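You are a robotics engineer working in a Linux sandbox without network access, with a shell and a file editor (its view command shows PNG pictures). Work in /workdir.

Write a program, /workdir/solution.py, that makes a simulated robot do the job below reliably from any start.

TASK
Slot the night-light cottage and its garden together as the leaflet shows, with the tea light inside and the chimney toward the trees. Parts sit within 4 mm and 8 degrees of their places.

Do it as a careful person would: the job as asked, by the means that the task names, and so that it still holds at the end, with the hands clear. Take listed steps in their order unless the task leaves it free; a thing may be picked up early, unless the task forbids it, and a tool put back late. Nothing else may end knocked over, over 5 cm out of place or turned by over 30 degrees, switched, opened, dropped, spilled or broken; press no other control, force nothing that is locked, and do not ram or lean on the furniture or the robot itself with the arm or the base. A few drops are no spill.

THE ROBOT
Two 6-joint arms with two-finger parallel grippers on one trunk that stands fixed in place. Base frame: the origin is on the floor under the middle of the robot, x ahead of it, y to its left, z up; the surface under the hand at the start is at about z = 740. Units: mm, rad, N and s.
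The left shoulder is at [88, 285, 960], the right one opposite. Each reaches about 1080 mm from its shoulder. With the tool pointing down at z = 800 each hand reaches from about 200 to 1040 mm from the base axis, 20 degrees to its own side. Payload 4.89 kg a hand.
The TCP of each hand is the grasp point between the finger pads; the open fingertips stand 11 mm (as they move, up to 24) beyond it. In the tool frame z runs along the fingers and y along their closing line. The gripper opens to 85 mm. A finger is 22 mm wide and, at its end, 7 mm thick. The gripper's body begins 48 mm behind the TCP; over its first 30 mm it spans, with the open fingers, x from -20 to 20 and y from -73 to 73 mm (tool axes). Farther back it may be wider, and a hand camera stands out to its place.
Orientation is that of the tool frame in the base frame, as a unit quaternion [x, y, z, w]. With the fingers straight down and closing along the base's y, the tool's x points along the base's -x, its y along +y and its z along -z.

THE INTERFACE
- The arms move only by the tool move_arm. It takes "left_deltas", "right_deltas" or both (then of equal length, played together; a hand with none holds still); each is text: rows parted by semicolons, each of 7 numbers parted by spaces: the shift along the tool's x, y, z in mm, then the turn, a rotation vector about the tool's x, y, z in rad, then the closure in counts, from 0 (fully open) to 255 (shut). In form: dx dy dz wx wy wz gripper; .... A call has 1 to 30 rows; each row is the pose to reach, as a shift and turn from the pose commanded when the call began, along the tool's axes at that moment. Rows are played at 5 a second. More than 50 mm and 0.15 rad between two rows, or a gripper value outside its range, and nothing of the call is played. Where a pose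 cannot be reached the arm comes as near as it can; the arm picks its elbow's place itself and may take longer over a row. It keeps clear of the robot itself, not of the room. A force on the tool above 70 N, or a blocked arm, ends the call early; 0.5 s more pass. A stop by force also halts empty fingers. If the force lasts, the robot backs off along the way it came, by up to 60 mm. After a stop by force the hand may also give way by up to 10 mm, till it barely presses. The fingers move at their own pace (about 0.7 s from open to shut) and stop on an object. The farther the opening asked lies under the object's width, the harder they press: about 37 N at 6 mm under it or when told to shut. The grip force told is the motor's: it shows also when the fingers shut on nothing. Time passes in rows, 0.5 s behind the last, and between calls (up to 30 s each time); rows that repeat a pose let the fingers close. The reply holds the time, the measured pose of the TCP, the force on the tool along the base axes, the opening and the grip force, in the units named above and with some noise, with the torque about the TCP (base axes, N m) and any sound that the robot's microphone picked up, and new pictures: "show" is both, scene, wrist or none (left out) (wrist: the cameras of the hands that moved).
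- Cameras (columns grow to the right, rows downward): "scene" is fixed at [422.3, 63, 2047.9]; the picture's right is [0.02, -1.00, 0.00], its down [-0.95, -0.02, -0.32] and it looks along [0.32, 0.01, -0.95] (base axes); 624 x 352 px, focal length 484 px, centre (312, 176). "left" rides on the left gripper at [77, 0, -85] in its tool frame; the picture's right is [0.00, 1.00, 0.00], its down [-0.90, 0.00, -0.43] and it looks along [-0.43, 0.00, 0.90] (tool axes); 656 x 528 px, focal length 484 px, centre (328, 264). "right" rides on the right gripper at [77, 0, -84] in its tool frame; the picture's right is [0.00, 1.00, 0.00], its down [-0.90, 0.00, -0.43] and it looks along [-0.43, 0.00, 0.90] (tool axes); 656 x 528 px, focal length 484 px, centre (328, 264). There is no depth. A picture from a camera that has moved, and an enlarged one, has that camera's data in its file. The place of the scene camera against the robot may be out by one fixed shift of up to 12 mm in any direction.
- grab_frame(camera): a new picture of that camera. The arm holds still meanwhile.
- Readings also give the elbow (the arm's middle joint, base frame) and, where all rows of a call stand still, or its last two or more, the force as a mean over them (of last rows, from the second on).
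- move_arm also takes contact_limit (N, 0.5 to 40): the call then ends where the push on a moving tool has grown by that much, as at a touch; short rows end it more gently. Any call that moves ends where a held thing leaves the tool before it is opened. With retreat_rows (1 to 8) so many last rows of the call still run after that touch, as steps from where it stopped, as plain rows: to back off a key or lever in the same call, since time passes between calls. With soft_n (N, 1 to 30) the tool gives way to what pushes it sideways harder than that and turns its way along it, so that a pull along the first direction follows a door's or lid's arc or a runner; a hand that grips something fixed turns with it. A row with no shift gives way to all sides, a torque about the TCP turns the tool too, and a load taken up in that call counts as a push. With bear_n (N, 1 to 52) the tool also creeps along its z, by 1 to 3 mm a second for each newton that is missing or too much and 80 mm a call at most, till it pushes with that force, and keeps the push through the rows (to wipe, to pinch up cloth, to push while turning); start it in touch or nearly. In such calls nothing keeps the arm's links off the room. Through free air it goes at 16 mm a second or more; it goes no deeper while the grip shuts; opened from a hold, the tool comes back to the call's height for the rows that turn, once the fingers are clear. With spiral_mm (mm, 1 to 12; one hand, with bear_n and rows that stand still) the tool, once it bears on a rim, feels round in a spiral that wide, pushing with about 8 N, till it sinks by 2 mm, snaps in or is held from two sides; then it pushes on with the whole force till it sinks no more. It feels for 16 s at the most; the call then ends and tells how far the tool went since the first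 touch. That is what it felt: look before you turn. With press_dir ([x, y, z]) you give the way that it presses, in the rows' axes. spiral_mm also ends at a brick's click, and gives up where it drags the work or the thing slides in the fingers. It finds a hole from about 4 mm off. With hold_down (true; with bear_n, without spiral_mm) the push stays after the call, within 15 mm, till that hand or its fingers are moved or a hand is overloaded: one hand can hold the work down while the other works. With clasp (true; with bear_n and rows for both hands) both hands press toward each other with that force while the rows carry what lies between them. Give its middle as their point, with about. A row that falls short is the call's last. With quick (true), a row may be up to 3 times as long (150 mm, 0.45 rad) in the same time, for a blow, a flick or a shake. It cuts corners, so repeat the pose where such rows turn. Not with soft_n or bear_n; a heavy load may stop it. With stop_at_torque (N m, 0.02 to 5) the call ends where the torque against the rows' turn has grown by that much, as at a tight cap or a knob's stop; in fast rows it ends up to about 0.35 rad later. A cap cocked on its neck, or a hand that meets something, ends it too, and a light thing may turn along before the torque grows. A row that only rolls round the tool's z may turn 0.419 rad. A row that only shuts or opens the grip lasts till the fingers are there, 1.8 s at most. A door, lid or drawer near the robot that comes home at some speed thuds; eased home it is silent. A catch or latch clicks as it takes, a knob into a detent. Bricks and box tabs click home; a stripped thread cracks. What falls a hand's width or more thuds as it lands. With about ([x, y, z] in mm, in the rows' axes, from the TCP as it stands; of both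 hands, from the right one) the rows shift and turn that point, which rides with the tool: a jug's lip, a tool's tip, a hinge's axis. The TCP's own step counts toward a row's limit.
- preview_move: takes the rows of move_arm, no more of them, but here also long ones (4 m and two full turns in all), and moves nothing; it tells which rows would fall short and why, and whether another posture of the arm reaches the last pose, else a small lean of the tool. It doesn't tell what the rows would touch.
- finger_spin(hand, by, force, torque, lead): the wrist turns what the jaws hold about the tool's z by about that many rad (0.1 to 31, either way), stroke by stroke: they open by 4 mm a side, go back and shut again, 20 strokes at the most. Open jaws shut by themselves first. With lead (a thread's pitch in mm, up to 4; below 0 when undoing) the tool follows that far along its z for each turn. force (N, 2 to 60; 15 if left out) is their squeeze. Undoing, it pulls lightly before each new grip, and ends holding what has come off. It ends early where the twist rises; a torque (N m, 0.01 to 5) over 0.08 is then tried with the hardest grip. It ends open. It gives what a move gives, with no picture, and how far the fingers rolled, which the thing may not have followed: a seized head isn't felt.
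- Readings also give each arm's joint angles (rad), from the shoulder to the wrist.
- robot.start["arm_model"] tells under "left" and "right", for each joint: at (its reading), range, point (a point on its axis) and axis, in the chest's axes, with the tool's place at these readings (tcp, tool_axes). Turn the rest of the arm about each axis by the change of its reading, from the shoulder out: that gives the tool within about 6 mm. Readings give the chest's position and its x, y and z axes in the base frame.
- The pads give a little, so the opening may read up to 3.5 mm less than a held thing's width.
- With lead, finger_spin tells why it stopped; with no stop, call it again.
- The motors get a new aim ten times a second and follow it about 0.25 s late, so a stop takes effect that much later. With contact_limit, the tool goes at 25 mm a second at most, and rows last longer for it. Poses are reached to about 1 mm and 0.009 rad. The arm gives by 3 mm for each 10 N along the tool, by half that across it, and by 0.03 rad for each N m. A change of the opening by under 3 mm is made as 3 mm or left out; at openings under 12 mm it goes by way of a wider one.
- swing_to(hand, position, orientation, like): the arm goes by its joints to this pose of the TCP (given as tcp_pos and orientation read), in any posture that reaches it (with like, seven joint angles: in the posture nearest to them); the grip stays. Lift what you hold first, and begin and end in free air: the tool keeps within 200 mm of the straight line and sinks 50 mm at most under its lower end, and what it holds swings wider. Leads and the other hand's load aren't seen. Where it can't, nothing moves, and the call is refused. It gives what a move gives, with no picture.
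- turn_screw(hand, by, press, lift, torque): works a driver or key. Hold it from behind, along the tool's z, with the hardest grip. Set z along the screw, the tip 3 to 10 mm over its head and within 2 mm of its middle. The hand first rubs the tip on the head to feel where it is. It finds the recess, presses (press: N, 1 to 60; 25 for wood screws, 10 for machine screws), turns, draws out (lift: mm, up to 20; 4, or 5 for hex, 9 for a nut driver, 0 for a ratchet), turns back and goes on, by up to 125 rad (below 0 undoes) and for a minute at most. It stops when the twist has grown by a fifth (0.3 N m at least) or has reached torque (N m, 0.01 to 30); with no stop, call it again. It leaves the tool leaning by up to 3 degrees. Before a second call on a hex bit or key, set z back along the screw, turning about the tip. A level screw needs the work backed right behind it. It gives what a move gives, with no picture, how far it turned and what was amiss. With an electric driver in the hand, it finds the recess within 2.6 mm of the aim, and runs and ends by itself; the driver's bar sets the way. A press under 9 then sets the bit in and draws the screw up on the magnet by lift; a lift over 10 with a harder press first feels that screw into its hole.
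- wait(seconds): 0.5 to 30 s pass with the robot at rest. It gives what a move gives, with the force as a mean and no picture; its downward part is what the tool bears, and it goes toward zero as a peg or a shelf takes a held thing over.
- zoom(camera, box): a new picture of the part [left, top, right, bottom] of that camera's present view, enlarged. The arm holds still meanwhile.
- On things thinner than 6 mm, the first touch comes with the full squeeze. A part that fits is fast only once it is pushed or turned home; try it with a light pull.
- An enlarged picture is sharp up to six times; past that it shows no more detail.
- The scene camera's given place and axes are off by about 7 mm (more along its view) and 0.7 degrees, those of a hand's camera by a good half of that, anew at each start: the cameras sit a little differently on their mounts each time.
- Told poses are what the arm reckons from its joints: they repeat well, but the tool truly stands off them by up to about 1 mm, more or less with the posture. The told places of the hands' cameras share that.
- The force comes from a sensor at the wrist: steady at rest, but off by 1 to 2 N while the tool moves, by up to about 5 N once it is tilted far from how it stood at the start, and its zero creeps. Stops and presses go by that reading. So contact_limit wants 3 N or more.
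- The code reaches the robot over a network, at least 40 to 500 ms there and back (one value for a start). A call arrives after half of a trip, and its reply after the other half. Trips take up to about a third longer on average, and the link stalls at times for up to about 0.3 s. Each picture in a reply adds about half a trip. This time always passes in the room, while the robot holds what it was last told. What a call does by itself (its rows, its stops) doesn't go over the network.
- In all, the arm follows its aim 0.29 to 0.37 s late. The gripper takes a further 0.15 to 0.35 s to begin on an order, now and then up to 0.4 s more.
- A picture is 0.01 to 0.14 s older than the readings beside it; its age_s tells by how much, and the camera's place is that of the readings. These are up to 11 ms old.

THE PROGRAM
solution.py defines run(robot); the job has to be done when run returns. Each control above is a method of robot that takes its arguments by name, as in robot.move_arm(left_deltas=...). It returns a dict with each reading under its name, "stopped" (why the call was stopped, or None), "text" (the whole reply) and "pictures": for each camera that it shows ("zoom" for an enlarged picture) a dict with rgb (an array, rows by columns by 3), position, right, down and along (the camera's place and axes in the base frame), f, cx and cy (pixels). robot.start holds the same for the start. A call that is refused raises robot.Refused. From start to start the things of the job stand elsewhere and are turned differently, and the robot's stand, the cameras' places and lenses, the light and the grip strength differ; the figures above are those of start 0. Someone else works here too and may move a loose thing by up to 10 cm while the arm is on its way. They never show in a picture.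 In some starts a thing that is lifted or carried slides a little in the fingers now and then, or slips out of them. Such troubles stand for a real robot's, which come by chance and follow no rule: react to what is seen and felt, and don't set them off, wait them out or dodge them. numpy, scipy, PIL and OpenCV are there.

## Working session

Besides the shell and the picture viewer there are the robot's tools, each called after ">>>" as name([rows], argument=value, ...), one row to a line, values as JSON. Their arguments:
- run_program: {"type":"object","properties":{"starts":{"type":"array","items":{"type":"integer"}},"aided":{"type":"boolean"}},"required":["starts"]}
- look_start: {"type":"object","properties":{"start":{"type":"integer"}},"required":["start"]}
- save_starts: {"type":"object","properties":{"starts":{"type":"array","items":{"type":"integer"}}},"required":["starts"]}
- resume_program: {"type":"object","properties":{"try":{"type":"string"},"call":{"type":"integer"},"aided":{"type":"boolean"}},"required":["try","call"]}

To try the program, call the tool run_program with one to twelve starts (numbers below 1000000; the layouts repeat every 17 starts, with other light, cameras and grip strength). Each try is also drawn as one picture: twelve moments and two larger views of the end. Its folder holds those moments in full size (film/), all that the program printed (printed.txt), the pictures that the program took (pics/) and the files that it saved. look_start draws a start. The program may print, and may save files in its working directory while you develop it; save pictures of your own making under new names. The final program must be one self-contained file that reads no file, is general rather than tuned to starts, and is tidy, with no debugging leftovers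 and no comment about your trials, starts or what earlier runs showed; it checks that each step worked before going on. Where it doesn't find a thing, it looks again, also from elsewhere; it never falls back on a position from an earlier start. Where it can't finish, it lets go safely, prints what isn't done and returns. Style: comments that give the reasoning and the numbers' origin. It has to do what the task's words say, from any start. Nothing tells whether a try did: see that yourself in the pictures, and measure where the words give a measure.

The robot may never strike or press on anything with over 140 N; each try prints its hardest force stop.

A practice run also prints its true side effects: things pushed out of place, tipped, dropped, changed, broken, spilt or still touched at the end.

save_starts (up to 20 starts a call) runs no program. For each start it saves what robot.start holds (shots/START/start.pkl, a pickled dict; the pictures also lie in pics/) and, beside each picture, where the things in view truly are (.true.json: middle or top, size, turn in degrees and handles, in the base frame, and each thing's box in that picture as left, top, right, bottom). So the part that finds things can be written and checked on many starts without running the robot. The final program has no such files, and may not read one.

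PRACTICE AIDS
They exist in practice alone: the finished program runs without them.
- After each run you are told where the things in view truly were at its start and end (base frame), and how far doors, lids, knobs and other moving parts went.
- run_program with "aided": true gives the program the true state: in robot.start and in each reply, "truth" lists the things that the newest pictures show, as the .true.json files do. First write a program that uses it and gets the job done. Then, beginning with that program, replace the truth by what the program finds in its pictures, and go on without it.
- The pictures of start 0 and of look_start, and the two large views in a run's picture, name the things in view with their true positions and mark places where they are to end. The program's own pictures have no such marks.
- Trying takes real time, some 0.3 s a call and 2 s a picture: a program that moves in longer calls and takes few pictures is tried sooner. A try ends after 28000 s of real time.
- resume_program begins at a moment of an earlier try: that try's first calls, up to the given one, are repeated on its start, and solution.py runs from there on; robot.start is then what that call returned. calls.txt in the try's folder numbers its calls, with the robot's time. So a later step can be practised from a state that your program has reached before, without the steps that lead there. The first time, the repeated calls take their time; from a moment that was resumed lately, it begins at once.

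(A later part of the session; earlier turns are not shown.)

```bash
cd /workdir/dev; cat src/a_head.py; sed -n 1,6p src/b_shapes.py; sed -n 33,360p src/b_shapes.py
```

```text
"""Slots the night-light cottage and its garden together, in the order of the leaflet.

The kit is known by its shapes. Every thing is found by fitting its shape to the hand cameras'
pictures, and is looked at again before it is gripped, while it is held and after it is let go.
Lengths are in mm; a pose is a 4 x 4 matrix in the robot's base frame.
"""
import collections
import contextlib
import functools
import itertools
import math

import cv2
import numpy as np
from numpy.linalg import inv, norm
from scipy.spatial import ConvexHull, cKDTree
from scipy.spatial.transform import Rotation

X, Y, Z = np.eye(3)
HANDS = ('left', 'right')
OTHER = {'left': 'right', 'right': 'left'}
TABLE = 740.0                            # the height of the table's top, from the robot's description


class Trouble(Exception):
    """A step did not work out; the caller looks again and tries anew."""


# ---------------------------------------------------------------- poses

def pose(p=(0, 0, 0), R=None):
    T = np.eye(4)
    T[:3, 3] = p
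    if R is not None:
        T[:3, :3] = R
    return T


def shift(x=0.0, y=0.0, z=0.0):
    return pose((x, y, z))


def turn(axis, degrees):
    return pose(R=cv2.Rodrigues(np.radians(degrees) * np.asarray(axis, float))[0])


def twist(xi):
    """The pose of a shift xi[:3] and a rotation vector xi[3:]."""
    return pose(xi[:3], cv2.Rodrigues(np.array(xi[3:], float))[0])


def untwist(T):
    return np.r_[T[:3, 3], Rotation.from_matrix(T[:3, :3]).as_rotvec()]


def apply(T, points):
    return np.asarray(points, float) @ T[:3, :3].T + T[:3, 3]


def moved(T, by):
    """T shifted along the base axes."""
    return pose(T[:3, 3] + by, T[:3, :3])


def unit(v):
    v = np.asarray(v, float)
    return v / np.maximum(norm(v, axis=-1, keepdims=True), 1e-9)


def angle(a, b):
    return np.degrees(np.arccos(np.clip(unit(a) @ unit(b), -1, 1)))


def gap(A, B):
    """Distance (mm) and angle (degrees) between two poses."""
    xi = untwist(inv(A) @ B)
    return norm(xi[:3]), np.degrees(norm(xi[3:]))


def yaw_of(T):
    return np.degrees(np.arctan2(T[1, 0], T[0, 0]))


def tool_pose(p, along, closing):
    """The tool at p, its fingers pointing 'along' and closing as nearly as can be along 'closing'."""
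    z = unit(along)
    x = unit(np.cross(closing, z))
    return pose(p, np.c_[x, np.cross(z, x), z])


def between(A, B, share):
    """The pose part of the way from A to B: a straight shift and an even turn."""
    return A @ twist(untwist(inv(A) @ B) * share)


# ---------------------------------------------------------------- shapes

# Each material's tone on an upright face and on a level one, as the cameras show it on average.
# A tone is the mean logarithm of the counts, then log(red / green) and log(blue / green).
TONES = {


def mirrored(half):
    """A whole outline from the points of its right half."""
    return list(half) + [(-x, y) for x, y in half[::-1] if x > 0]


def rectangle(x, y, half_x, half_y, radius=0):
    arc = np.radians([0, 30, 60, 90] if radius else [0])
    return [(x + sx * (half_x - radius) + radius * np.cos(a + k * np.pi / 2),
             y + sy * (half_y - radius) + radius * np.sin(a + k * np.pi / 2))
            for k, (sx, sy) in enumerate([(1, 1), (-1, 1), (-1, -1), (1, -1)]) for a in arc]


def circle(x, y, radius, corners=20):
    return [(x + radius * np.cos(a), y + radius * np.sin(a)) for a in np.arange(corners) * 2 * np.pi / corners]


class Shape:
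    """Flat faces with a material each; the cameras are matched to the edges between them."""

    def __init__(self):
        self.faces, self.materials, self.painted, self.prisms = [], [], [], []

    def face(self, loops, material, painted=False):
        self.faces.append([np.asarray(loop, float) for loop in loops])
        self.materials.append(MATERIAL[material])
        self.painted.append(painted)

    def paint(self, outline, height, material, frame=np.eye(4), holes=(), sense=1):
        """A patch of colour on a face."""
        loops = [wound(outline, sense)] + [wound(hole, -sense) for hole in holes]
        self.face([apply(frame, loop + [0, 0, height]) for loop in loops], material, True)
        return self

    def prism(self, outline, low, high, face, rim, frame=np.eye(4), holes=()):
        loops = [wound(outline)] + [wound(hole, -1) for hole in holes]
        self.prisms.append((frame, [loop[:, :2].astype(np.float32) for loop in loops], low, high))
        top = [apply(frame, loop + [0, 0, high]) for loop in loops]
        bottom = [apply(frame, loop + [0, 0, low]) for loop in loops]
        self.face(top, face)
        self.face([loop[::-1] for loop in bottom], face)
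        for t, b in zip(top, bottom):
            for i in range(len(t)):
                self.face([[b[i - 1], b[i], t[i], t[i - 1]]], rim)
        return self

    def lathe(self, profile, material, corners=20):
        """A round body from its (radius, height) points, bottom first."""
        rings = [np.c_[circle(0, 0, r, corners), np.full(corners, h)] for r, h in profile]
        self.face([rings[0][::-1]], material)
        self.face([rings[-1]], material)
        for b, t in zip(rings, rings[1:]):
            for i in range(corners):
                self.face([[b[i - 1], b[i], t[i], t[i - 1]]], material)
        return self

    def done(self):
        self.materials, self.painted = np.array(self.materials), np.array(self.painted)
        self.normals = unit([loop_area(loops[0]) for loops in self.faces])
        self.anchors = np.array([loops[0].mean(0) for loops in self.faces])
        self.corners = np.vstack([loop for loops in self.faces for loop in loops])
        ends = np.cumsum([0] + [len(loop) for loops in self.faces for loop in loops])
        spans = iter(zip(ends, ends[1:]))
        self.spans = [[next(spans) for _ in loops] for loops in self.faces]
        self.low, self.high = self.corners.min(0), self.corners.max(0)
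        self.middle = (self.low + self.high) / 2
        self.radius = norm(self.corners - self.middle, axis=1).max()
        return self

    def swallows(self, points, depth):
        """Whether any of the points lies deeper than so inside one of its prisms."""
        for frame, (outline, *holes), low, high in self.prisms:
            local = apply(inv(frame), points)
            between_faces = np.abs(local[:, 2] - (low + high) / 2) < (high - low) / 2 - depth
            for p in local[between_faces, :2].tolist():
                if cv2.pointPolygonTest(outline, p, True) > depth and all(cv2.pointPolygonTest(hole, p, True) < -depth for hole in holes):
                    return True
        return False

    def edges(self):
        """Points along all edges: place, direction, the faces on both sides, and the length each stands for."""
        shared = {}
        for i, loops in enumerate(self.faces):
            for loop in loops:
                for a, b in zip(loop, np.roll(loop, -1, 0)):
                    key = frozenset((tuple(np.round(a, 2)), tuple(np.round(b, 2))))
                    shared.setdefault(key, [a, b]).append(i)
        spacing, rows = np.clip(self.radius / 20, 1.2, 4), []
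        for a, b, *sides in shared.values():
            length = norm(b - a)
            n = max(1, round(length / spacing))
            rows += [np.r_[a + (b - a) * (k + 0.5) / n, unit(b - a), sides[0], sides[-1], length / n] for k in range(n)]
        rows = np.array(rows)
        return rows[:, :3], rows[:, 3:6], rows[:, 6].astype(int), rows[:, 7].astype(int), rows[:, 8]

    def skin(self):
        """Points strewn over all faces, with the face that each lies on."""
        spacing, points, owners = np.clip(self.radius / 12, 2, 5), [], []
        for i, loops in enumerate(self.faces):
            frame = tool_pose(self.anchors[i], self.normals[i], loops[0][1] - loops[0][0])
            flat = [apply(inv(frame), loop)[:, :2].astype(np.float32) for loop in loops]
            low, size = flat[0].min(0), np.ptp(flat[0], axis=0)
            counts = np.maximum(1, np.round(size / spacing)).astype(int)
            for cell in itertools.product(*map(range, counts)):
                p = tuple(map(float, low + (np.array(cell) + 0.5) / counts * size))
                inside = [cv2.pointPolygonTest(loop, p, False) > 0 for loop in flat]
                if inside[0] and not any(inside[1:]):
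                    points.append(apply(frame, p + (0,)))
                    owners.append(i)
        return np.array(points), np.array(owners)

    def rests(self):
        """The directions that can point down when it lies on a level top, and how likely each is."""
        hull, centre = ConvexHull(self.corners), self.skin[0].mean(0)
        normals, heights = hull.equations[:, :3], -hull.equations @ np.r_[centre, 1]
        steady = np.all(heights[:, None] * normals @ normals.T <= heights + 0.01, axis=1)
        chances = norm([loop_area(self.corners[s]) for s in hull.simplices], axis=1) / heights ** 2 * steady
        return normals, chances / chances.sum()

    def cloud(self):
        """Points that stand for the whole body where it must not be hit."""
        points = np.vstack([self.corners, self.edges[0], self.skin[0]])
        return points[np.unique(np.round(points / 2), axis=0, return_index=True)[1]]


# The kit, measured in enlarged pictures against its catalogue sizes. All plates are 5 thick and
# stand in their own (x, z) plane, lowest edge at z = 0. Tabs are 10.5 long, slots 5.4 wide.
PLY = 5.0
TAB = 10.5
BASE_TOP = 16.0
RECESS_RADIUS, RECESS_DEPTH = 19.5, 6.0
COTTAGE = (-45.0, 26.0)                  # the cottage's middle on the base; x runs toward the trees
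GABLE_X = 44.0                           # the gables stand this far from that middle
WALL_Y = 28.0                            # and the walls this far
TREES = {'teal': (76.0, -20.0), 'green': (74.0, 38.0)}
FENCES = [(-86.0, -64.0), (-4.0, -64.0), (76.0, -64.0)]
TOADSTOOLS = [(-102.0, -36.0), (26.0, -34.0)]
ROOF_RISE = 44.1                         # the eaves' lower edge over the base
NOTCH_X = 26.0                           # the chimney's notch in the ridge
RACK_TOP, RACK_FLOOR = 15.0, 4.5
RACKS = {'wall rack': [('door wall', 0, -60), ('window wall', 0, -20), ('gable', 0, 20), ('gable', 0, 60)],
         'tree rack': [('fence', -45, -60), ('fence', 45, -60), ('fence', 0, -20), ('teal crown', -42, 20),
                       ('teal stem', 42, 20), ('green stem', -42, 60), ('green crown', 42, 60)]}


def plate(outline, material, holes=(), panes=()):
    shape = Shape().prism(outline, -PLY / 2, PLY / 2, material, 'cut', STANDING, holes)
    for x, z in panes:
        for dx, dz, side in itertools.product((-4.6, 4.6), (-5.0, 5.0), (1, -1)):
            shape.paint(rectangle(x + dx, z + dz, 3.4, 4.0), side * 2.55, 'pane', STANDING, sense=side)
    return shape.done()


def tab(x, half):
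    """A tab's points from left to right, with its chamfers."""
    return [(x - half, TAB), (x - half, 1.8), (x - half + 1.8, 0), (x + half - 1.8, 0), (x + half, 1.8), (x + half, TAB)]


def wall_shape(foot, panes):
    upper = [(56, TAB), (56, 66.5), (48.9, 66.5), (46.7, 63.3), (46.7, 38.5), (41.3, 38.5), (41.3, 63.3), (39.1, 66.5)]
    return plate(mirrored(foot + upper), 'cream', panes=[(x, 41.6) for x in panes])


def gable_shape():
    half = [(23, 0), (25.3, 3.4), (25.3, 28), (30.7, 28), (30.7, 3.4), (33, 0), (40, 0), (40, 49.4), (0, 83)]
    return plate(mirrored(half), 'pink', panes=[(0, 28.5)])


def stem_shape(material, half_width, height, half_top):
    top, floor = TAB + height, TAB + height / 2
    return plate(mirrored(tab(0, 11)[3:] + [(half_width, TAB), (half_width, TAB + 2.7), (half_top, top), (5.2, top),
                                            (3.2, top - 3), (3.2, floor)]), material)


def crown_shape(material, half_width, height, slot):
    half = [(3.2, slot), (3.2, 3), (5.2, 0), (half_width, 0), (half_width, 2.7), (1.9, height)]
    return plate(mirrored(half), material)


def fence_shape():
    half = tab(0, 20)[3:] + [(30, TAB)]
    for x in (26.3, 15.78, 5.26):
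        half += [(x + 3.7, 32.7), (x, 36.5), (x - 3.7, 32.7), (x - 3.7, 28.7)] + [(x - 6.82, 28.7)] * (x > 6)
    return plate(mirrored(half), 'picket', [rectangle(10.52 * k, 20.5, 1.56, 4) for k in range(-2, 3)])


def roof_shape():
    shape = Shape().prism(mirrored([(0, 38.9), (46.3, 0), (49, 0), (49, 4.3), (0, 45.4)]), -62, 62, 'tile', 'tile', END_ON)
    a, b = NOTCH_X - 9.3, NOTCH_X + 9.3
    ridge = [(-53, 43.3), (53, 43.3), (53, 61), (b + 1.2, 61), (b, 59), (b, 54.7), (a, 54.7), (a, 59), (a - 1.2, 61), (-53, 61)]
    shape.prism(ridge, -PLY / 2, PLY / 2, 'tile', 'cut', STANDING)
    for x in (-38, 38):
        shape.prism([(-15.5, 25.9), (15.5, 25.9), (0, 38.9)], x - 2.5, x + 2.5, 'rack', 'cut', END_ON)
    return shape.done()


def chimney_shape():
    fork = mirrored([(2.8, 15), (2.8, 3.8), (7.5, 0), (10, 0), (10, 36)])
    shape = Shape().prism(fork, -9, 9, 'stone', 'stone', END_ON)
    return shape.lathe([(5, 36), (4.4, 42.5), (5.2, 44)], 'pot', 12).done()


def light_shape():
    shape = Shape().lathe([(18.4, 0), (19, 0.8), (18.9, 16.6)], 'wax', 28)
    return shape.lathe([(2.8, 16.6), (4.5, 22), (3, 29), (0.7, 34)], 'flame', 10).done()


def toadstool_shape():
    shape = Shape().lathe([(3.2, 0), (4, 1), (4, 20.5)], 'stalk', 14)
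    return shape.lathe([(10.5, 20.5), (11, 21), (11, 26), (9.8, 29.8), (6.6, 32.8), (2, 34.2)], 'cap').done()


def base_shape():
    x, y = COTTAGE
    recess = circle(x, y, RECESS_RADIUS, 28)
    slots = [(x, y + WALL_Y, 30.2), (x - 26, y - WALL_Y, 11.2), (x + 26, y - WALL_Y, 11.2)]
    garden = [(*p, 11.2) for p in TREES.values()] + [(*p, 20.2) for p in FENCES]
    holes = [rectangle(*slot, 2.7) for slot in slots + garden] + [circle(*p, 4.2, 12) for p in TOADSTOOLS]
    shape = Shape().prism(rectangle(0, 0, 122, 80, 6), 0, BASE_TOP, 'ply', 'cut', holes=holes + [recess])
    shape.paint(recess, BASE_TOP - RECESS_DEPTH, 'ply')
    bare = [(-53, -77), (-53, -5.2), (-92, -5.2), (-92, 57.2), (2, 57.2), (2, -5.2), (-37, -5.2), (-37, -77)]
    lawn = rectangle(0, 0, 119, 77, 4)
    spared = [rectangle(u, v, half + 0.7, 3.4) for u, v, half in garden] + [circle(*p, 4.9, 12) for p in TOADSTOOLS]
    return shape.paint(lawn[:12] + bare + lawn[12:], BASE_TOP + 0.02, 'lawn', holes=spared).done()


def rack_shape(half_x, half_slot):
    slots = [rectangle(0, y, half_slot, 3) for y in (-60, -20, 20, 60)]
    return Shape().prism(rectangle(0, 0, half_x, 78, 4), 0, RACK_TOP, 'rack', 'rack', holes=slots).done()


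def tray_shape():
    holes = [circle(x, -22, 4.5, 12) for x in (-30, 30)]
    return Shape().prism(rectangle(0, 0, 84, 42, 3), 0, 15, 'rack', 'rack', holes=holes).done()


def leaflet_shape():
    """An A3 sheet that stands like a tent, leaning back by 28 degrees; its lower edge lies along y."""
    shape = Shape().prism([(0, 0), (175, 0), (139, 262)], -210, 210, 'other', 'other', STANDING)
    shape.materials[2] = MATERIAL['paper']
    return shape.done()


ARCH = [(9 * np.cos(a), 37.5 + 9 * np.sin(a)) for a in np.radians([90, 67, 45, 22, 0])]
SHAPES = {
    'base': base_shape(), 'wall rack': rack_shape(68, 63.5), 'tree rack': rack_shape(84, 79), 'tray': tray_shape(),
    'leaflet': leaflet_shape(), 'tea light': light_shape(), 'roof': roof_shape(), 'chimney': chimney_shape(), 'toadstool': toadstool_shape(),
    'door wall': wall_shape([(0, 46.5)] + ARCH[1:] + [(9, TAB)] + tab(26, 11), (-26, 26)),
    'window wall': wall_shape(tab(0, 30)[3:], (-25, 0, 25)), 'gable': gable_shape(), 'fence': fence_shape(),
    'teal stem': stem_shape('teal', 21, 44, 9.2), 'green stem': stem_shape('green', 25, 62, 9.4),
    'teal crown': crown_shape('teal', 21, 70, 22.6), 'green crown': crown_shape('green', 25, 90, 31.6),
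}
ROUND = ('tea light', 'toadstool')


class Thing:
    """A shape at a pose. It is 'slotted' in or 'resting' on the board 'on' (None: the table), 'leaning', 'held' or 'lost'."""

    def __init__(self, kind, T, shape=None, state='resting', on=None):
        self.kind, self.T, self.shape, self.state, self.on = kind, T, shape or SHAPES[kind], state, on

    @property
    def middle(self):
        return apply(self.T, self.shape.middle)

    @property
    def cloud(self):
        return apply(self.T, self.shape.cloud)


# ---------------------------------------------------------------- the gripper's shape

def fingertip(opening):
    """How far the fingertips stand beyond the TCP: they swing on 57 mm links."""
    return np.sqrt(57.15 ** 2 - (opening / 2 - 5.5) ** 2) - 32.6


@functools.lru_cache(maxsize=None)
def gripper_boxes(opening):
    """The gripper as boxes (pose, half sizes) in the tool frame; the two pads come first, the camera last."""
    a, t = opening / 2, fingertip(opening)
    swing = np.arcsin((a - 5.5) / 57.15) - np.radians(33.7)
    knuckle = (30.6 + 31.8 * np.cos(swing), -83.1 - 31.8 * np.sin(swing))
    # Each link: its two ends in (y, z), half its thickness and half its width along x.
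    links = [((a + 3.25, t), (a + 3.25, t - 37.5), 3.25, 11), ((a + 10.3, t - 7), (a + 10.3, t - 40), 4, 8),
             ((a + 1, t - 46), (a + 31, t - 50), 7.5, 14), ((a + 25.7, t - 51), knuckle, 8, 14),
             ((a + 7.8, t - 40), (12.7, -76.6), 6.5, 19.5), ((30.6, -83.1), knuckle, 9, 9)]
    boxes = []
    for (p, q, thick, wide), side in itertools.product(links, (1, -1)):
        p, q = np.array([0, side * p[0], p[1]]), np.array([0, side * q[0], q[1]])
        boxes.append((tool_pose((p + q) / 2, q - p, np.cross(q - p, X)), (wide, thick, norm(q - p) / 2)))
    # Palm (two boxes), body, wrist, the box opposite the camera, the camera's bracket, the camera.
    for x, z, half in [(0, -59, (20, 32, 11)), (0, -82, (24, 43, 13)), (0, -126, (38, 38, 34)), (0, -225, (45, 45, 65)),
                       (-42, -101, (14, 16, 20)), (50, -114, (20, 7, 14)), (77, -101, (19, 15, 19))]:
        boxes.append((shift(x, 0, z), half))
    return np.array([box[0] for box in boxes]), np.array([box[1] for box in boxes], float)


@functools.lru_cache(maxsize=None)
def gripper_shape(opening, own_view):
    """The gripper as a camera sees it; its own camera sees only fingers and palm."""
    shape = Shape()
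    frames, halves = gripper_boxes(opening)
    for frame, half in list(zip(frames, halves))[2:14 if own_view else None]:
        shape.prism(rectangle(0, 0, half[0] + 1, half[1] + 1), -half[2] - 1, half[2] + 1, 'other', 'other', frame)
    t = fingertip(opening)
    pad = [(11, t - 37.5), (-11, t - 37.5)] + rectangle(0, t - 10, 11, 10, 5)[7::-1]
    for side in (1, -1):
        ends = sorted((side * opening / 2, side * (opening / 2 + 6.5)))
        shape.prism(pad, *ends, 'pad', 'pad', STANDING)
    return shape.done()



@functools.lru_cache(maxsize=None)
def gripper_cloud(opening):
    """Points on the gripper's skin, in the tool frame."""
    points = []
    for frame, half in zip(*gripper_boxes(opening)):
        spacing = 4 if half.min() < 10 else 10
        grid = np.array(list(itertools.product(*[np.linspace(-h, h, int(2 * h / spacing) + 2) for h in half])))
        points.append(apply(frame, grid[np.any(np.abs(grid) == half, axis=1)]))
    return np.vstack(points)
```

```bash
cd /workdir/dev; sed -n 90,269p src/c_vision.py; cat src/d_search.py
```

```text
        xs, ys = [((np.arange(n) + 0.5 - c) / view.f).astype(np.float32) for n, c in zip(view.size, view.centre)]
        for number, thing in enumerate(self.things):
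            shape, T = thing.shape, inv(view.T) @ thing.T
            corners, normals = apply(T, shape.corners), shape.normals @ T[:3, :3].T
            pixels = corners[:, :2] / np.maximum(corners[:, 2:], 5) * view.f + view.centre - 0.5
            cut = corners[:, 2].min() < 5
            if corners[:, 2].max() < 5 or not cut and (np.any(pixels.max(0) < 0) or np.any(pixels.min(0) > view.size)):
                continue
            fixed = np.round(np.clip(pixels, -2e4, 2e4) * 16).astype(np.int32)
            offsets = np.sum(normals * apply(T, shape.anchors), axis=1)
            for i in np.flatnonzero(offsets < -1e-3):
                loops = [fixed[a:b] for a, b in shape.spans[i]]
                if cut:
                    loops = [clip_near(corners[a:b]) for a, b in shape.spans[i]]
                    if len(loops[0]) < 3:
                        continue
                    loops = [np.clip(p[:, :2] / p[:, 2:] * view.f + view.centre - 0.5, -2e4, 2e4) for p in loops if len(p)]
                    loops = [np.round(p * 16).astype(np.int32) for p in loops]
                x, y, w, h = cv2.boundingRect(loops[0])
                x0, y0 = max(x >> 4, 0), max(y >> 4, 0)
                x1, y1 = min((x + w >> 4) + 2, width), min((y + h >> 4) + 2, height)
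                if x0 >= x1 or y0 >= y1:
                    continue
                mask = np.zeros((y1 - y0, x1 - x0), np.uint8)
                cv2.fillPoly(mask, [p - (x0 * 16, y0 * 16) for p in loops], 1, shift=4)
                a, b, c = (normals[i] / offsets[i]).astype(np.float32)
                near = a * xs[x0:x1] + (b * ys[y0:y1, None] + c)
                # Beyond its rim, the plane of a face seen edge-on would run far toward the camera.
                first, last = shape.spans[i][0]
                np.minimum(near, 1 / max(corners[first:last, 2].min(), 5), out=near)
                wins = (mask > 0) & (near > self.nearness[y0:y1, x0:x1])
                self.nearness[y0:y1, x0:x1][wins] = near[wins]
                code[y0:y1, x0:x1][wins] = len(owners)
                owners.append(number)
                faces.append(i)
                materials.append(shape.materials[i])
                facing.append(thing.T[2, :3] @ shape.normals[i])
        self.code, self.owners, self.faces, self.materials = code, np.array(owners), np.array(faces), np.array(materials)
        self.tones = tone_of(self.materials, np.array(facing))

    def at(self, pixels):
        """Face codes and depths at pixel places."""
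        x = np.clip(pixels[..., 0].astype(int), 0, self.code.shape[1] - 1)
        y = np.clip(pixels[..., 1].astype(int), 0, self.code.shape[0] - 1)
        return self.code[y, x], 1 / np.maximum(self.nearness[y, x], 1e-6)


class Outline:
    """The points of a thing's edges that a view should show, and where the picture has them."""
    SIDE = 4                             # pixels on each side of an edge whose colours are compared

    def __init__(self, view, drawing, thing):
        self.view, self.thing, shape = view, thing, thing.shape
        points, tangents, left, right, lengths = shape.edges
        eye = apply(inv(thing.T), view.T[:3, 3])
        front = np.sum(shape.normals * (eye - shape.anchors), axis=1) > 0
        smooth = np.sum(shape.normals[left] * shape.normals[right], axis=1) > np.cos(np.radians(50))
        smooth &= (shape.materials[left] == shape.materials[right]) & (left != right)
        keep = np.flatnonzero((front[left] | front[right]) & ~(smooth & front[left] & front[right]))
        pixels, depths = view.project(apply(thing.T, points[keep]))
        step = view.project(apply(thing.T, points[keep] + 0.1 * tangents[keep]))[0] - pixels
        normals = unit(step[:, ::-1] * [-1, 1])
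        codes, behind = drawing.at(pixels[:, None] + np.arange(-self.SIDE, self.SIDE + 1)[:, None] * normals[:, None])
        owners, faces = drawing.owners[codes], drawing.faces[codes]
        own = owners == drawing.things.index(thing)
        close = slice(self.SIDE - 2, self.SIDE + 3)
        adjoins = own & ((faces == left[keep, None]) | (faces == right[keep, None]))
        adjoins |= own & smooth[keep, None] & (np.abs(behind - depths[:, None]) < 6)
        hidden = (behind < depths[:, None] - 4) & ~own
        seen = (adjoins[:, close].any(1) & ~hidden[:, close].any(1) & (codes[:, self.SIDE - 2] != codes[:, self.SIDE + 2])
                & ~(drawing.materials[codes] == MATERIAL['other']).any(1) & view.inside(pixels, 4) & (depths > 20))
        self.points, self.normals, self.tones = points[keep][seen], normals[seen], drawing.tones[codes[seen]]
        self.pixels, self.scale = pixels[seen], view.f / depths[seen]
        # An edge seen end-on, or a short one, counts for less.
        self.lengths = (lengths[keep] * norm(step, axis=1) * 10 * depths / view.f)[seen]

    def search(self, reach):
        """Finds each edge within 'reach' mm across itself: where the colour steps, between the expected colours."""
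        if not len(self.points):
            self.found, self.quality = self.pixels, np.zeros(0)
            return self
        radius = np.clip(reach * self.scale, 2, 40)
        most, side = int(np.ceil(radius.max())) + 1, self.SIDE
        offsets = np.arange(-most - side, most + side + 1)
        line = self.pixels[:, None] + offsets[:, None] * self.normals[:, None]
        along = self.normals[:, None, ::-1] * [-1, 1]
        logs = sum(sample(self.view.logs, line + k * along) for k in (-1.2, 0, 1.2)) / 3
        # The place of an edge is taken in plain counts: logarithms would pull it toward the dark side.
        plain = np.exp(logs)
        slope = norm(plain[:, side + 1:1 - side] - plain[:, side - 1:-side - 1], axis=2)
        contrast = norm(logs[:, side + 2:2 - side] - logs[:, side - 2:-side - 2], axis=2)
        tones, shifts = self.view.tones(logs), np.arange(2 * most + 1)
        wrong = sum(misfit(tones[:, shifts + k], self.tones[:, k, None]) for k in side + np.array([-4, -2, 2, 4])) / 4
        peak = np.zeros(slope.shape, bool)
        peak[:, 1:-1] = (slope[:, 1:-1] >= slope[:, :-2]) & (slope[:, 1:-1] > slope[:, 2:])
        away = np.abs(shifts - most) / radius[:, None]
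        merit = np.where(peak & (away <= 1), np.minimum(contrast / 0.35, 1) - 1.5 * wrong - 0.25 * away ** 2, -9)
        best, rows = np.clip(merit.argmax(1), 1, 2 * most - 1), np.arange(len(logs))
        a, b, c = slope[rows, best - 1], slope[rows, best], slope[rows, best + 1]
        fine = np.clip((a - c) / np.minimum(2 * (a - 2 * b + c), -1e-6), -0.5, 0.5)
        self.found = self.pixels + (best - most + fine)[:, None] * self.normals
        self.quality = np.where(merit[rows, best] > -8, np.clip((contrast[rows, best] - 0.05) / 0.2, 0, 1)
                                * np.clip(1.9 - 2 * wrong[rows, best], 0.05, 1), 0)
        return self

    def errors(self):
        """How far each edge point is off (mm), its place, and the error's gradient by that place."""
        world = apply(self.thing.T, self.points)
        pixels, depths = self.view.project(world)
        slant = np.sum(self.normals * (pixels - self.view.centre), axis=1) / self.view.f
        gradient = np.c_[self.normals, -slant] @ self.view.T[:3, :3].T
        return np.sum((pixels - self.found) * self.normals, axis=1) * depths / self.view.f, world, gradient

    def support(self):
        """The length of edge (mm) that the picture bears out, and the length that it should show."""
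        near = np.abs(self.errors()[0]) < 0.5 + 1 / self.scale
        return np.array([np.sum(self.lengths * near * self.quality), np.sum(self.lengths)])


class Freedom:
    """A small unknown motion shared by some things or views, each with the frame that it is told in."""

    def __init__(self, members, mm, degrees):
        self.members = {id(body): (body, frame) for body, frame in members}
        self.spread = np.maximum(np.r_[np.ones(3) * mm, np.radians(np.ones(3) * degrees)], 1e-7)
        self.value = np.zeros(6)

    def move(self, xi):
        self.value += xi
        for key, (body, frame) in self.members.items():
            body.T = frame @ twist(xi) @ inv(frame) @ body.T
            self.members[key] = body, frame @ twist(xi)


def sliding(things, mm=10, degrees=10, rise=0.0):
    """The freedom of things that lie on a level surface and move as one."""
    return Freedom([(thing, pose(things[0].middle)) for thing in things], (mm, mm, rise), (0, 0, degrees))


def floating(thing, mm=10, degrees=10):
    """The freedom of a thing that may lie any way; a round thing's spin can't be seen."""
    return Freedom([(thing, thing.T @ pose(thing.shape.middle))], mm, (degrees, degrees, degrees * (thing.kind not in ROUND)))


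def fit(views, scene, targets, freedoms, reaches=(4, 2, 0.8)):
    """Moves the freedoms until the targets' edges lie on the pictures' edges.

    Returns for each target the share of its edges that the pictures bear out, and their length.
    """
    loose = [(view, view.T) for view in views if view.slack]
    freedoms = freedoms + [Freedom([(view, T)], view.slack, view.slack / 8) for view, T in loose]
    for reach in reaches:
        outlines = []
        for view in views:
            drawing = Drawing(view, scene)
            outlines += [Outline(view, drawing, thing).search(reach) for thing in targets if thing in drawing.things]
        for tolerance in reach * np.array([1, 0.6, 0.4, 0.3]) if freedoms else ():
            H = np.diag(np.concatenate([freedom.spread ** -2.0 for freedom in freedoms]))
            g = H @ np.concatenate([freedom.value for freedom in freedoms])
            for outline in outlines:
                errors, world, gradient = outline.errors()
                J = np.zeros((len(errors), len(g)))
                for (k, freedom), (body, sign) in itertools.product(enumerate(freedoms), [(outline.thing, 1), (outline.view, -1)]):
                    if id(body) in freedom.members:
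                        frame = freedom.members[id(body)][1]
                        J[:, 6 * k:6 * k + 3] += sign * gradient @ frame[:3, :3]
                        J[:, 6 * k + 3:6 * k + 6] += sign * np.cross(world - frame[:3, 3], gradient) @ frame[:3, :3]
                # Each 3 mm of edge is good to about half a pixel, and the shapes to 0.2 mm.
                noise = np.hypot(0.2, 0.5 / outline.scale)
                weights = outline.quality * outline.lengths / 3 / noise ** 2
                weights = weights / (1 + (errors / np.maximum(tolerance, noise)) ** 2) ** 2
                H += J.T @ (J * weights[:, None])
                g += J.T @ (errors * weights)
            for freedom, step in zip(freedoms, np.linalg.solve(H, -g).reshape(-1, 6)):
                freedom.move(step)
    sums = [sum((o.support() for o in outlines if o.thing is thing), np.zeros(2)) for thing in targets]
    for view, T in loose:
        view.T = T
    return [(good / max(total, 1e-6), total) for good, total in sums]


# ---------------------------------------------------------------- finding things

# The material by which each thing is first spotted.
MARKS = {'base': 'lawn', 'leaflet': 'paper', 'wall rack': 'pink', 'tree rack': 'green', 'tray': 'rack', 'roof': 'tile',
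         'tea light': 'wax', 'chimney': 'stone', 'toadstool': 'cap', 'door wall': 'cream', 'window wall': 'cream',
         'gable': 'pink', 'fence': 'picket', 'teal stem': 'teal', 'teal crown': 'teal', 'green stem': 'green',
         'green crown': 'green'}
BOARDS = ('base', 'wall rack', 'tree rack', 'tray')      # flat things that others may stand on
FIXTURES = BOARDS + ('leaflet',)                         # these are only ever found upright on the table


def ground(points, things):
    """The height of the table, or of a board on it, under each point."""
    heights = np.full(len(points), TABLE)
    for board in things:
        if board.kind in BOARDS:
            local = apply(inv(board.T), points)[:, :2]
            heights[np.all(np.abs(local) < board.shape.high[:2], axis=1)] = TABLE + board.shape.high[2]
            heights[(norm(local - COTTAGE, axis=1) < RECESS_RADIUS) & (board.kind == 'base')] -= RECESS_DEPTH
    return heights


def within_arms(points):
    """Whether points lie where the job can be: ahead of the robot, and not far beyond the arms' reach."""
    return (points[..., 0] > 500) & (points[..., 0] < 1250) & (np.abs(points[..., 1]) < 650)


class Search:
    """Looks for a thing, with those that ride on it, by the colours that the known things leave unexplained."""

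    def __init__(self, views, known, group, near=None, radius=0):
        self.views, self.known, self.kind, self.shape = views, known, group[0].kind, group[0].shape
        self.mark, self.rng = MATERIAL[MARKS[self.kind]], np.random.default_rng(len(views) + len(known))
        skins = []
        for thing in group[1:] if self.kind in RACKS and group[1:] else group:      # a rack's wood is too like the table
            T, (points, faces) = pose(-self.shape.middle) @ inv(group[0].T) @ thing.T, thing.shape.skin
            shape, normals = thing.shape, thing.shape.normals[faces] @ T[:3, :3].T
            # A bare face under its paint is not seen; of the base, only the paint and the rim count.
            shown = shape.painted[faces] | (normals[:, 2] < 0.9) | (thing.kind != 'base')
            shown &= (normals[:, 2] > -0.9) | (thing.kind not in FIXTURES)
            skins.append(np.c_[apply(T, points), normals, shape.materials[faces]][shown & (shape.materials[faces] != MATERIAL['other'])])
        self.skin = self.rng.permutation(np.vstack(skins)).astype(np.float32)
        self.hull = self.shape.corners[ConvexHull(self.shape.corners).vertices] - self.shape.middle
        self.maps = [self.unexplained(view) for view in views]
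        self.spots = self.marked(near, radius)

    def unexplained(self, view):
        """For every other pixel: its tone, how ill the known things explain it, whether it can tell, and their depth."""
        drawing, tones = Drawing(view, self.known), view.tones(view.logs[::2, ::2])
        code = drawing.code[::2, ::2]
        blind = np.isin(drawing.materials, [MATERIAL[name] for name in ('other', 'pad', 'paper')])[code]
        blind = cv2.dilate(blind.astype(np.uint8), np.ones((5, 5), np.uint8)) > 0
        # The least misfit round about, so that a known thing's blurred rim leaves no trace.
        wrong = cv2.erode(misfit(tones, drawing.tones[code]), np.ones((2, 2), np.uint8))
        return np.dstack([tones, wrong, ~blind, 1 / np.maximum(drawing.nearness[::2, ::2], 1e-4)]).astype(np.float32)

    def gains(self, places, turns, count):
        """For each pose, how much better the pictures are explained with the thing in it: in all, and per area seen."""
        skin, turns = self.skin[:count], np.swapaxes(turns, 1, 2).astype(np.float32)
        points, normals = skin[:, :3] @ turns + places[:, None].astype(np.float32), skin[:, 3:6] @ turns
        wanted, gain, area = tone_of(skin[:, 6].astype(int), normals[..., 2]), 0, 1e-6
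        for view, chart in zip(self.views, self.maps):
            eye = view.T.astype(np.float32)
            rays = points - eye[:3, 3]
            local = rays @ eye[:3, :3]
            depths = np.maximum(local[..., 2], 1)
            pixels = (local[..., :2] / depths[..., None] * view.f + view.centre).astype(np.float32)
            facing = -np.einsum('ijk,ijk->ij', normals, rays) / depths
            i, j = np.nonzero((facing > 0) & view.inside(pixels, 1))
            there = chart[(pixels[i, j, 1] / 2).astype(int), (pixels[i, j, 0] / 2).astype(int)]
            weights = facing[i, j] * (400 / np.maximum(depths[i, j], 100)) ** 2 * there[:, 4] * (depths[i, j] < there[:, 5] + 3)
            gain = gain + np.bincount(i, weights * (there[:, 3] - misfit(there[:, :3], wanted[i, j])), len(places))
            area = area + np.bincount(i, weights, len(places))
        return gain / len(skin), gain / area

    def marked(self, near, radius):
        """The rays (origin, direction, weight) of the pixels that look more like the mark than like anything known."""
        spots = []
        for view, chart in zip(self.views, self.maps):
            best = np.min([misfit(chart[..., :3], tone_of(self.mark, np.array(facing))) for facing in (0, 1)], axis=0)
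            gain = cv2.blur((chart[..., 3] - best) * chart[..., 4], (3, 3))
            if self.kind not in FIXTURES:
                # A patch far larger than the thing (gloss, shadow, the wall) is no sign of it.
                width = int(2 * self.shape.radius * view.f / (view.T[2, 3] - TABLE)) + 3
                crowd = cv2.blur(np.maximum(gain, 0), (width, width))
                chart[..., 3] -= crowd
                gain -= crowd
            rows, columns = np.nonzero(gain > 0.12)
            pixels = np.c_[columns, rows] * 2.0 + 0.5
            landing = view.on_level(pixels, TABLE + 20)
            possible = within_arms(landing) & (near is None or norm(landing - near, axis=1) < radius)
            spots.append(np.c_[np.tile(view.T[:3, 3], (len(rows), 1)), view.ray(pixels), gain[rows, columns] ** 4][possible])
        return np.vstack(spots)

    def guesses(self, way, count):
        """Poses that put some point of the thing's mark on a pixel of that colour."""
        rng, spots = self.rng, self.spots
        spots = spots[rng.choice(len(spots), count, p=spots[:, 6] / spots[:, 6].sum())]
        rests, chances = self.shape.rests
        down = {'upright': np.tile(-Z, (count, 1)), 'lying': rests[rng.choice(len(rests), count, p=chances)],
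                'leaning': unit(rng.normal(size=(count, 3)))}[way]
        side = unit(np.cross(down, rng.normal(size=(count, 3))))
        turns = np.stack([side, np.cross(side, down), -down], axis=1)
        marks = self.skin[self.skin[:, 6] == self.mark, :3]
        offsets = np.einsum('nij,nj->ni', turns, marks[rng.integers(len(marks), size=count)])
        lift = (way == 'leaning') * rng.exponential(15, count) - (turns[:, 2] @ self.hull.T).min(1)
        heights = np.full(count, TABLE)
        for _ in range(2):
            reach = (heights + lift + offsets[:, 2] - spots[:, 2]) / np.minimum(spots[:, 5], -0.05)
            places = spots[:, :3] + spots[:, 3:6] * reach[:, None] - offsets
            heights = heights if self.kind in FIXTURES else ground(places, self.known)
        return places, turns

    def best(self, way):
        """The likeliest poses of the thing 'upright', 'lying' or 'leaning': many guesses, the best of them bred a few times."""
        if not len(self.spots):
            return []
        (places, turns), size, leaning = self.guesses(way, 1200), self.shape.radius, way == 'leaning'
        for spread, keep, count in ((1, 24, 60), (0.6, 16, 80), (0.4, 12, 120), (0.25, 8, 160), (0.15, 6, 200), (0, 3, 300)):
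            gains, kept = self.gains(places, turns, int(count * np.clip(size / 70, 1, 4)))[0], []
            for i in np.argsort(-gains)[:300]:
                apart = norm(places[kept] - places[i], axis=1) > 0.3 * size
                if len(kept) < keep and np.all(apart | (np.sum(turns[kept] * turns[i], axis=(1, 2)) < 2.75)):
                    kept.append(i)
            if not spread:
                return [pose(places[i], turns[i]) @ pose(-self.shape.middle) for i in kept if gains[i] > 0.6 * gains.max() > 0]
            family = np.repeat(kept, 400 // keep)
            noise = self.rng.normal(size=(2, len(family), 3)) * spread * self.rng.random((len(family), 1))
            noise[:, ::400 // keep] = 0
            places = places[family] + noise[0] * 0.35 * size
            turns = Rotation.from_rotvec(noise[1] * (leaning, leaning, 1) * 0.45).as_matrix() @ turns[family]
            lowest = (TABLE if self.kind in FIXTURES else ground(places, self.known)) - (turns[:, 2] @ self.hull.T).min(1)
            places[:, 2] = np.maximum(places[:, 2], lowest - BASE_TOP) if leaning else lowest
```

```bash
cd /workdir/dev; cat src/e_scene.py; sed -n 1,95p src/g_grips.py
```

```text
# ---------------------------------------------------------------- what is where

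SURE = 0.55          # the pictures bear out 0.7 to 0.95 of a thing's edges where it is, and under 0.4 elsewhere


def pooled(scores):
    """One share and one length for several things."""
    total = sum(length for _, length in scores)
    return sum(share * length for share, length in scores) / max(total, 1), total


class Scene:
    """The things on the table, as the pictures last showed them."""

    def __init__(self):
        self.things = []
        # Large things come first: once known, they no longer mislead the search for the small ones.
        for kind in ('base', 'leaflet', 'wall rack', 'tree rack', 'roof', 'tray', 'tea light', 'toadstool', 'toadstool', 'chimney'):
            lead = Thing(kind, np.eye(4), state='lost')
            self.things += [lead] + [Thing(plate_kind, shift(x, y, RACK_FLOOR), state='slotted', on=lead)
                                     for plate_kind, x, y in RACKS.get(kind, ())]
        self.base, self.leaflet = self.things[:2]

    def group(self, thing):
        """A thing and what is slotted in it."""
        return [thing] + [other for other in self.things if other.on is thing and other.state == 'slotted']

    def known(self, *without):
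        lost = [member for thing in self.things if thing.state == 'lost' for member in self.group(thing)]
        return [thing for thing in self.things if thing not in lost and thing not in without]

    def clouds(self, *without):
        return [thing.cloud for thing in self.known(*without)]

    def poses(self):
        return {thing: thing.T for thing in self.things}

    def restore(self, poses, things=None):
        for thing in things or self.things:
            thing.T = poses[thing]

    def put(self, thing, T):
        change = T @ inv(thing.T)
        for member in self.group(thing):
            member.T = change @ member.T

    def freedom(self, thing):
        """How a thing may stand off its reckoned pose."""
        if thing.state == 'resting':
            return sliding(self.group(thing), 8, 0 if thing.kind in ROUND and abs(thing.T[2, 2]) > 0.9 else 10)
        if thing.state == 'slotted':     # a plate can lean in its slot, and slide along a rack's
            return Freedom([(thing, thing.T)], (5, 0.5, 0.5), (3, 1, 1)) if thing.on.kind in RACKS else floating(thing, 1.5, 3)
        return floating(thing, 6, 15)

    def confirm(self, thing, views):
        """Refines the pose of a thing and of the board that it is slotted in; False if the views don't show it there."""
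        leads = [thing.on, thing] if thing.state == 'slotted' else [thing]
        before, targets = self.poses(), self.group(leads[0])
        scores = dict(zip(targets, fit(views, self.known(), targets, [self.freedom(lead) for lead in leads], (5, 2.5, 1.2, 0.8))))
        share, length = pooled([scores[member] for member in self.group(thing)])
        if share < SURE or length < 20:
            self.restore(before)
        return share >= SURE and length >= 20

    def sunk(self, thing, T, depth=2.2):
        """Whether a thing at T would be sunk in the table or in another thing."""
        cloud = apply(T, thing.shape.cloud)
        return cloud[:, 2].min() < TABLE - depth or any(
            other.shape.swallows(apply(inv(other.T), cloud), depth) for other in self.known(thing, self.leaflet)
            if norm(other.middle - cloud[0]) < other.shape.radius + 2 * thing.shape.radius)

    def can_lean(self, thing):
        """Whether something holds the thing up so, without its being sunk in anything."""
        return not self.sunk(thing, thing.T) and cKDTree(thing.cloud).query(np.vstack(self.clouds(thing) + [Z]))[0].min() < 6

    def laid_flat(self, thing, T):
        """The pose T tipped on to the nearest side that it can lie on, on what is under it; and the angle of that tip."""
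        shape = thing.shape
        downs = shape.rests[0][shape.rests[1] > 0] @ T[:3, :3].T
        down, middle = downs[downs[:, 2].argmin()], apply(T, shape.middle)
        flat = pose(middle) @ turn(unit(np.cross(down, -Z)), angle(down, -Z)) @ pose(-middle) @ T
        floor = TABLE if thing.kind in FIXTURES else ground(middle[None], self.known(thing))[0]
        return moved(flat, Z * (floor - apply(flat, shape.corners)[:, 2].min())), angle(down, -Z)

    def attempt(self, thing, T, state, views):
        """Fits a thing from a guessed pose. Returns its merit (edge borne out less edge missed), share, pose and state."""
        self.put(thing, T)
        thing.state, group = state, self.group(thing)
        showing = [view for view in views if view.inside(view.project(thing.middle)[0], -thing.shape.radius / 2)]
        showing = sorted(showing, key=lambda view: view.project(thing.middle)[1] / view.f)[:4]
        reaches = (25, 12, 6, 3, 1.5) if thing.kind == 'leaflet' else (6, 3, 1.5, 1)
        share, length = pooled(fit(showing, self.known(), group, [self.freedom(thing)], reaches))
        if length < 2 * thing.shape.radius or state == 'leaning' and not self.can_lean(thing):
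            share = 0
        # A pose that is free to tilt can always fit a little better, so it has to win clearly.
        return (2 * share - 1) * length * (0.85 if state == 'leaning' else 1), share, thing.T, state

    def lookalikes(self, thing, T):
        """The poses that are easily taken for T: turned round or over, and those laid flat that nearly lie so."""
        kind, shape = thing.kind, thing.shape
        bulk = pose(shape.middle * (1, 1, 0) + Z * {'tea light': 8.3, 'toadstool': 25}.get(kind, shape.middle[2]))
        turns = [turn(Z, a) for a in range(0, 360, 90 if kind == 'chimney' else 180 if kind in ('base', 'roof', 'tray') else 360)]
        turns += [] if kind in FIXTURES + ('roof',) else [turn(X, 180) @ same for same in turns]
        if kind == 'toadstool':          # its cap is nearly a ball, so the stalk may point anywhere
            turns += [turn(Z, 137.5 * k) @ turn(X, np.degrees(np.arccos(1 - (k + 0.5) / 30))) for k in range(60)]
        for guess in [T @ bulk @ same @ inv(bulk) for same in turns]:
            if kind not in FIXTURES and not self.sunk(thing, guess, 6):
                yield guess, 'leaning'
            flat, tip = self.laid_flat(thing, guess)
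            if tip < 15 and gap(flat, guess)[0] < 25:
                yield flat, 'resting'

    def homes(self, thing):
        """The empty slots and places that a part may have dropped straight into."""
        homes = [rack.T @ shift(x, y, RACK_FLOOR) for rack in self.known() for kind, x, y in RACKS.get(rack.kind, ()) if kind == thing.kind]
        homes += [self.base.T @ place.T for place in leaflet_steps() if place.kind == thing.kind]
        twins = [other.T for other in self.known(thing) if other.kind == thing.kind]
        return [T for T in homes if all(gap(T, twin)[0] > 15 for twin in twins)]

    def find(self, thing, views, near=None, radius=0):
        """Looks for a thing anywhere in the views, or near a point. If it isn't there, nothing changes."""
        before, state, group = self.poses(), thing.state, self.group(thing)
        search = Search(views, self.known(*group), group, near, radius)
        guesses = [(T, 'leaning' if way == 'leaning' else 'resting')
                   for way in (['upright'] if thing.kind in FIXTURES else ['upright', 'lying', 'leaning']) for T in search.best(way)]
        guesses.append((thing.T, 'resting' if thing.kind in FIXTURES or state == 'resting' else 'leaning'))
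        guesses += [(T, 'leaning') for T in self.homes(thing)]
        best = max((self.attempt(thing, *guess, views) for guess in guesses), key=lambda result: result[0])
        if best[1] > 0.4:
            best = max([best] + [self.attempt(thing, *guess, views) for guess in self.lookalikes(thing, best[2])],
                       key=lambda result: result[0])
        if best[1] < SURE:
            self.restore(before)
            thing.state = state
            return False
        self.put(thing, best[2])
        under = [board for board in self.known(thing) if thing.kind not in FIXTURES and ground(thing.middle[None], [board])[0] > TABLE]
        thing.state, thing.on = best[3], (under + [None])[0]
        return True

    def refresh(self, views):
        """Checks all that the views show and follows what has been moved. Returns what has gone from sight."""
        leads = [thing for thing in self.known(self.leaflet) if thing.state in ('resting', 'leaning')]
        before, targets = self.poses(), [member for lead in leads for member in self.group(lead)]
        scores = dict(zip(targets, fit(views, self.known(), targets, [self.freedom(lead) for lead in leads], (5, 2.5, 1.2))))
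        strays = []
        for lead in leads:
            share, length = pooled([scores[member] for member in self.group(lead)])
            # A glimpse from afar is no better than what is known, unless it shows a real change.
            if share < SURE or length < 3 * lead.shape.radius or gap(before[lead], lead.T)[0] < 2:
                self.restore(before, self.group(lead))
            if share < 0.4 and length > 3 * lead.shape.radius:
                strays.append((lead, share))
        return [lead for lead, share in strays if not self.find(lead, views, lead.middle, 130 + lead.shape.radius) and share < 0.25]

# ---------------------------------------------------------------- grips and places

# Where a plate is pinched by its faces near the top, as (x, z); the first is over its middle.
TOPS = {'door wall': [(0, 57), (22, 57), (-22, 57)], 'window wall': [(0, 57), (22, 57), (-22, 57)],
        'gable': [(0, 66), (18, 53), (-18, 53)], 'fence': [(0, 27), (10.5, 27), (-10.5, 27), (20, 27), (-20, 27)],
        'teal stem': [(0, 44), (7, 44), (-7, 44), (11, 44), (-11, 44)], 'green stem': [(0, 61), (7, 61), (-7, 61)],
        'teal crown': [(0, 54)], 'green crown': [(0, 73)]}
# A plate that lies flat is taken between two edges: the spot (x, z), the closing line and the width there.
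EDGES = {'door wall': [(26, 33.25, Z, 66.5), (-26, 33.25, Z, 66.5)],
         'window wall': [(22, 33.25, Z, 66.5), (-22, 33.25, Z, 66.5)],
         'gable': [(0, 32, X, 80), (0, 14, X, 80)], 'fence': [(0, 18, X, 60), (10.5, 18.25, Z, 36.5), (-10.5, 18.25, Z, 36.5)],
         'teal stem': [(0, 12, X, 42), (0, 27.25, Z, 54.5)], 'green stem': [(0, 12, X, 50), (0, 36.25, Z, 72.5)],
         'teal crown': [(0, 3, X, 42), (0, 35, Z, 70)], 'green crown': [(0, 3, X, 50)]}


class Grip:
    """The tool's pose G in a part's frame, with the part's width there. 'cost' ranks grips; a degree of tilt costs about 1."""

    def __init__(self, G, width, cost=0.0, fine=True):
        self.G, self.width, self.cost, self.fine = G, width, cost, fine      # only a fine grip can fit the part in
        self.opening = min(width + 11, 85)


def pinches(kind):
    """Ways to pinch a part: spot, closing line, width, way in, {fingertips' depth past the spot: cost}, whether fine."""
    if kind == 'tea light':
        return [((0, 0, 10), Y, 38, -Z, {1: 0, 6: 5}, True)]
    if kind == 'toadstool':
        return [((0, 0, 24.5), Y, 22, -Z, {6: 0, 3: 8}, True), ((0, 0, 7), Y, 8, Z, {3: 30}, False)]
    if kind == 'chimney':
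        return [((0, 0, z), closing, width, -Z, {7: cost, 3: cost + 8}, z > 20) for closing, width in ((Y, 20), (X, 18))
                for z, cost in ((27, 0), (31, 6), (11, 6))] + [((0, 0, 22), Z, 44, X, {5: 30}, False)]
    if kind == 'roof':
        ways = [((x, 0, 54), Y, PLY, -Z, {7: abs(x), 4: 10 + abs(x)}, True) for x in (0, -12)]
        for side in (1, -1):
            slope = turn(X, -40 * side)[:3, :3]
            ways.append(((0, 39 * side, 9.4), slope @ Z, PLY, -side * slope @ Y, {8: 20}, False))
            ways += [((53 * end, 30 * side, 17), slope @ Z, PLY, -end * X, {7: 30}, False) for end in (1, -1)]
        return ways
    ways = [((x, 0, z), Y, PLY, -Z, {9: 0.4 * abs(x), 5: 10 + 0.4 * abs(x)}, True) for x, z in TOPS[kind]]
    shape = SHAPES[kind]
    for inward in (X, -X, Z):
        points = shape.skin[0] * (1, 0, 1)
        rim = points[np.argmin(points @ inward + 0.15 * norm(points - shape.middle, axis=1))]
        ways.append((rim + 7 * inward, Y, PLY, inward, {7: 20}, False))
    # The fingertips stop half a millimetre short of the top that the plate lies on.
    return ways + [((x, 0, z), closing, width, Y, {2: 20 + 8 * k, 6: 15 + 8 * k}, False)
                   for k, (x, z, closing, width) in enumerate(EDGES[kind])]


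@functools.lru_cache(maxsize=None)
def grips_of(kind):
    """All pinches, from every 15 degrees round the closing line, that don't run the gripper into the part itself."""
    grips, part = [], Room([SHAPES[kind].cloud], floor=-1e4)
    for spot, closing, width, inward, depths, fine in pinches(kind):
        by_edges = kind in TOPS and width != PLY
        for tilt, (depth, cost) in itertools.product(range(-180, 180, 15), depths.items()):
            if kind in TOPS and abs(tilt) > (30 if by_edges else 75):
                continue
            for sense in (1,) if kind in ROUND else (1, -1):
                G = tool_pose(spot, inward, sense * closing)
                if by_edges:             # a tilted pad holds by its lower corner alone, which is less sure
                    G = G @ shift(z=depth) @ turn(Y, tilt) @ shift(11 * np.sign(tilt), 0, -fingertip(width))
                else:
                    G = G @ turn(Y, tilt) @ shift(z=depth - fingertip(width))
                grip = Grip(G, width, cost + by_edges * abs(tilt), fine)
                if min(part.gripper(G, width + 2, 4) + part.gripper(G @ shift(z=-20), grip.opening, 4)) > 0.4:
                    grips.append(grip)
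    return grips


def alike(kind):
    """The turns that leave a part the same."""
    return [turn(Z, a) for a in range(0, 360, 15 if kind in ROUND else 360 if kind == 'roof' else 180)]


class Place:
    """Where a part belongs on the base. It first meets what takes it 'depth' mm above there."""

    def __init__(self, kind, T, depth, needs=(), name=None):
        self.kind, self.T, self.depth, self.needs, self.name = kind, T, depth, needs, name or kind


def leaflet_steps():
    """The places in the leaflet's order."""
    cottage, across = shift(*COTTAGE, BASE_TOP), turn(Z, 90)
    light = Place('tea light', cottage @ shift(z=-RECESS_DEPTH), RECESS_DEPTH)
    walls = [Place(kind, cottage @ shift(0, y, -TAB), TAB) for kind, y in (('door wall', -WALL_Y), ('window wall', WALL_Y))]
    gables = [Place('gable', cottage @ shift(x) @ across, 56, walls, name)
              for x, name in ((-GABLE_X, 'outer gable'), (GABLE_X, 'inner gable'))]
    # The ribs under the roof drop 13 mm between the gables' tips; the notch in the ridge is toward the trees.
    roof = Place('roof', cottage @ shift(z=ROOF_RISE), 13, gables + [light])
    chimney = Place('chimney', roof.T @ shift(NOTCH_X, 0, 39.7), 21.3, [roof])
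    stems = [Place(colour + ' stem', shift(*spot, BASE_TOP - TAB), TAB) for colour, spot in TREES.items()]
```

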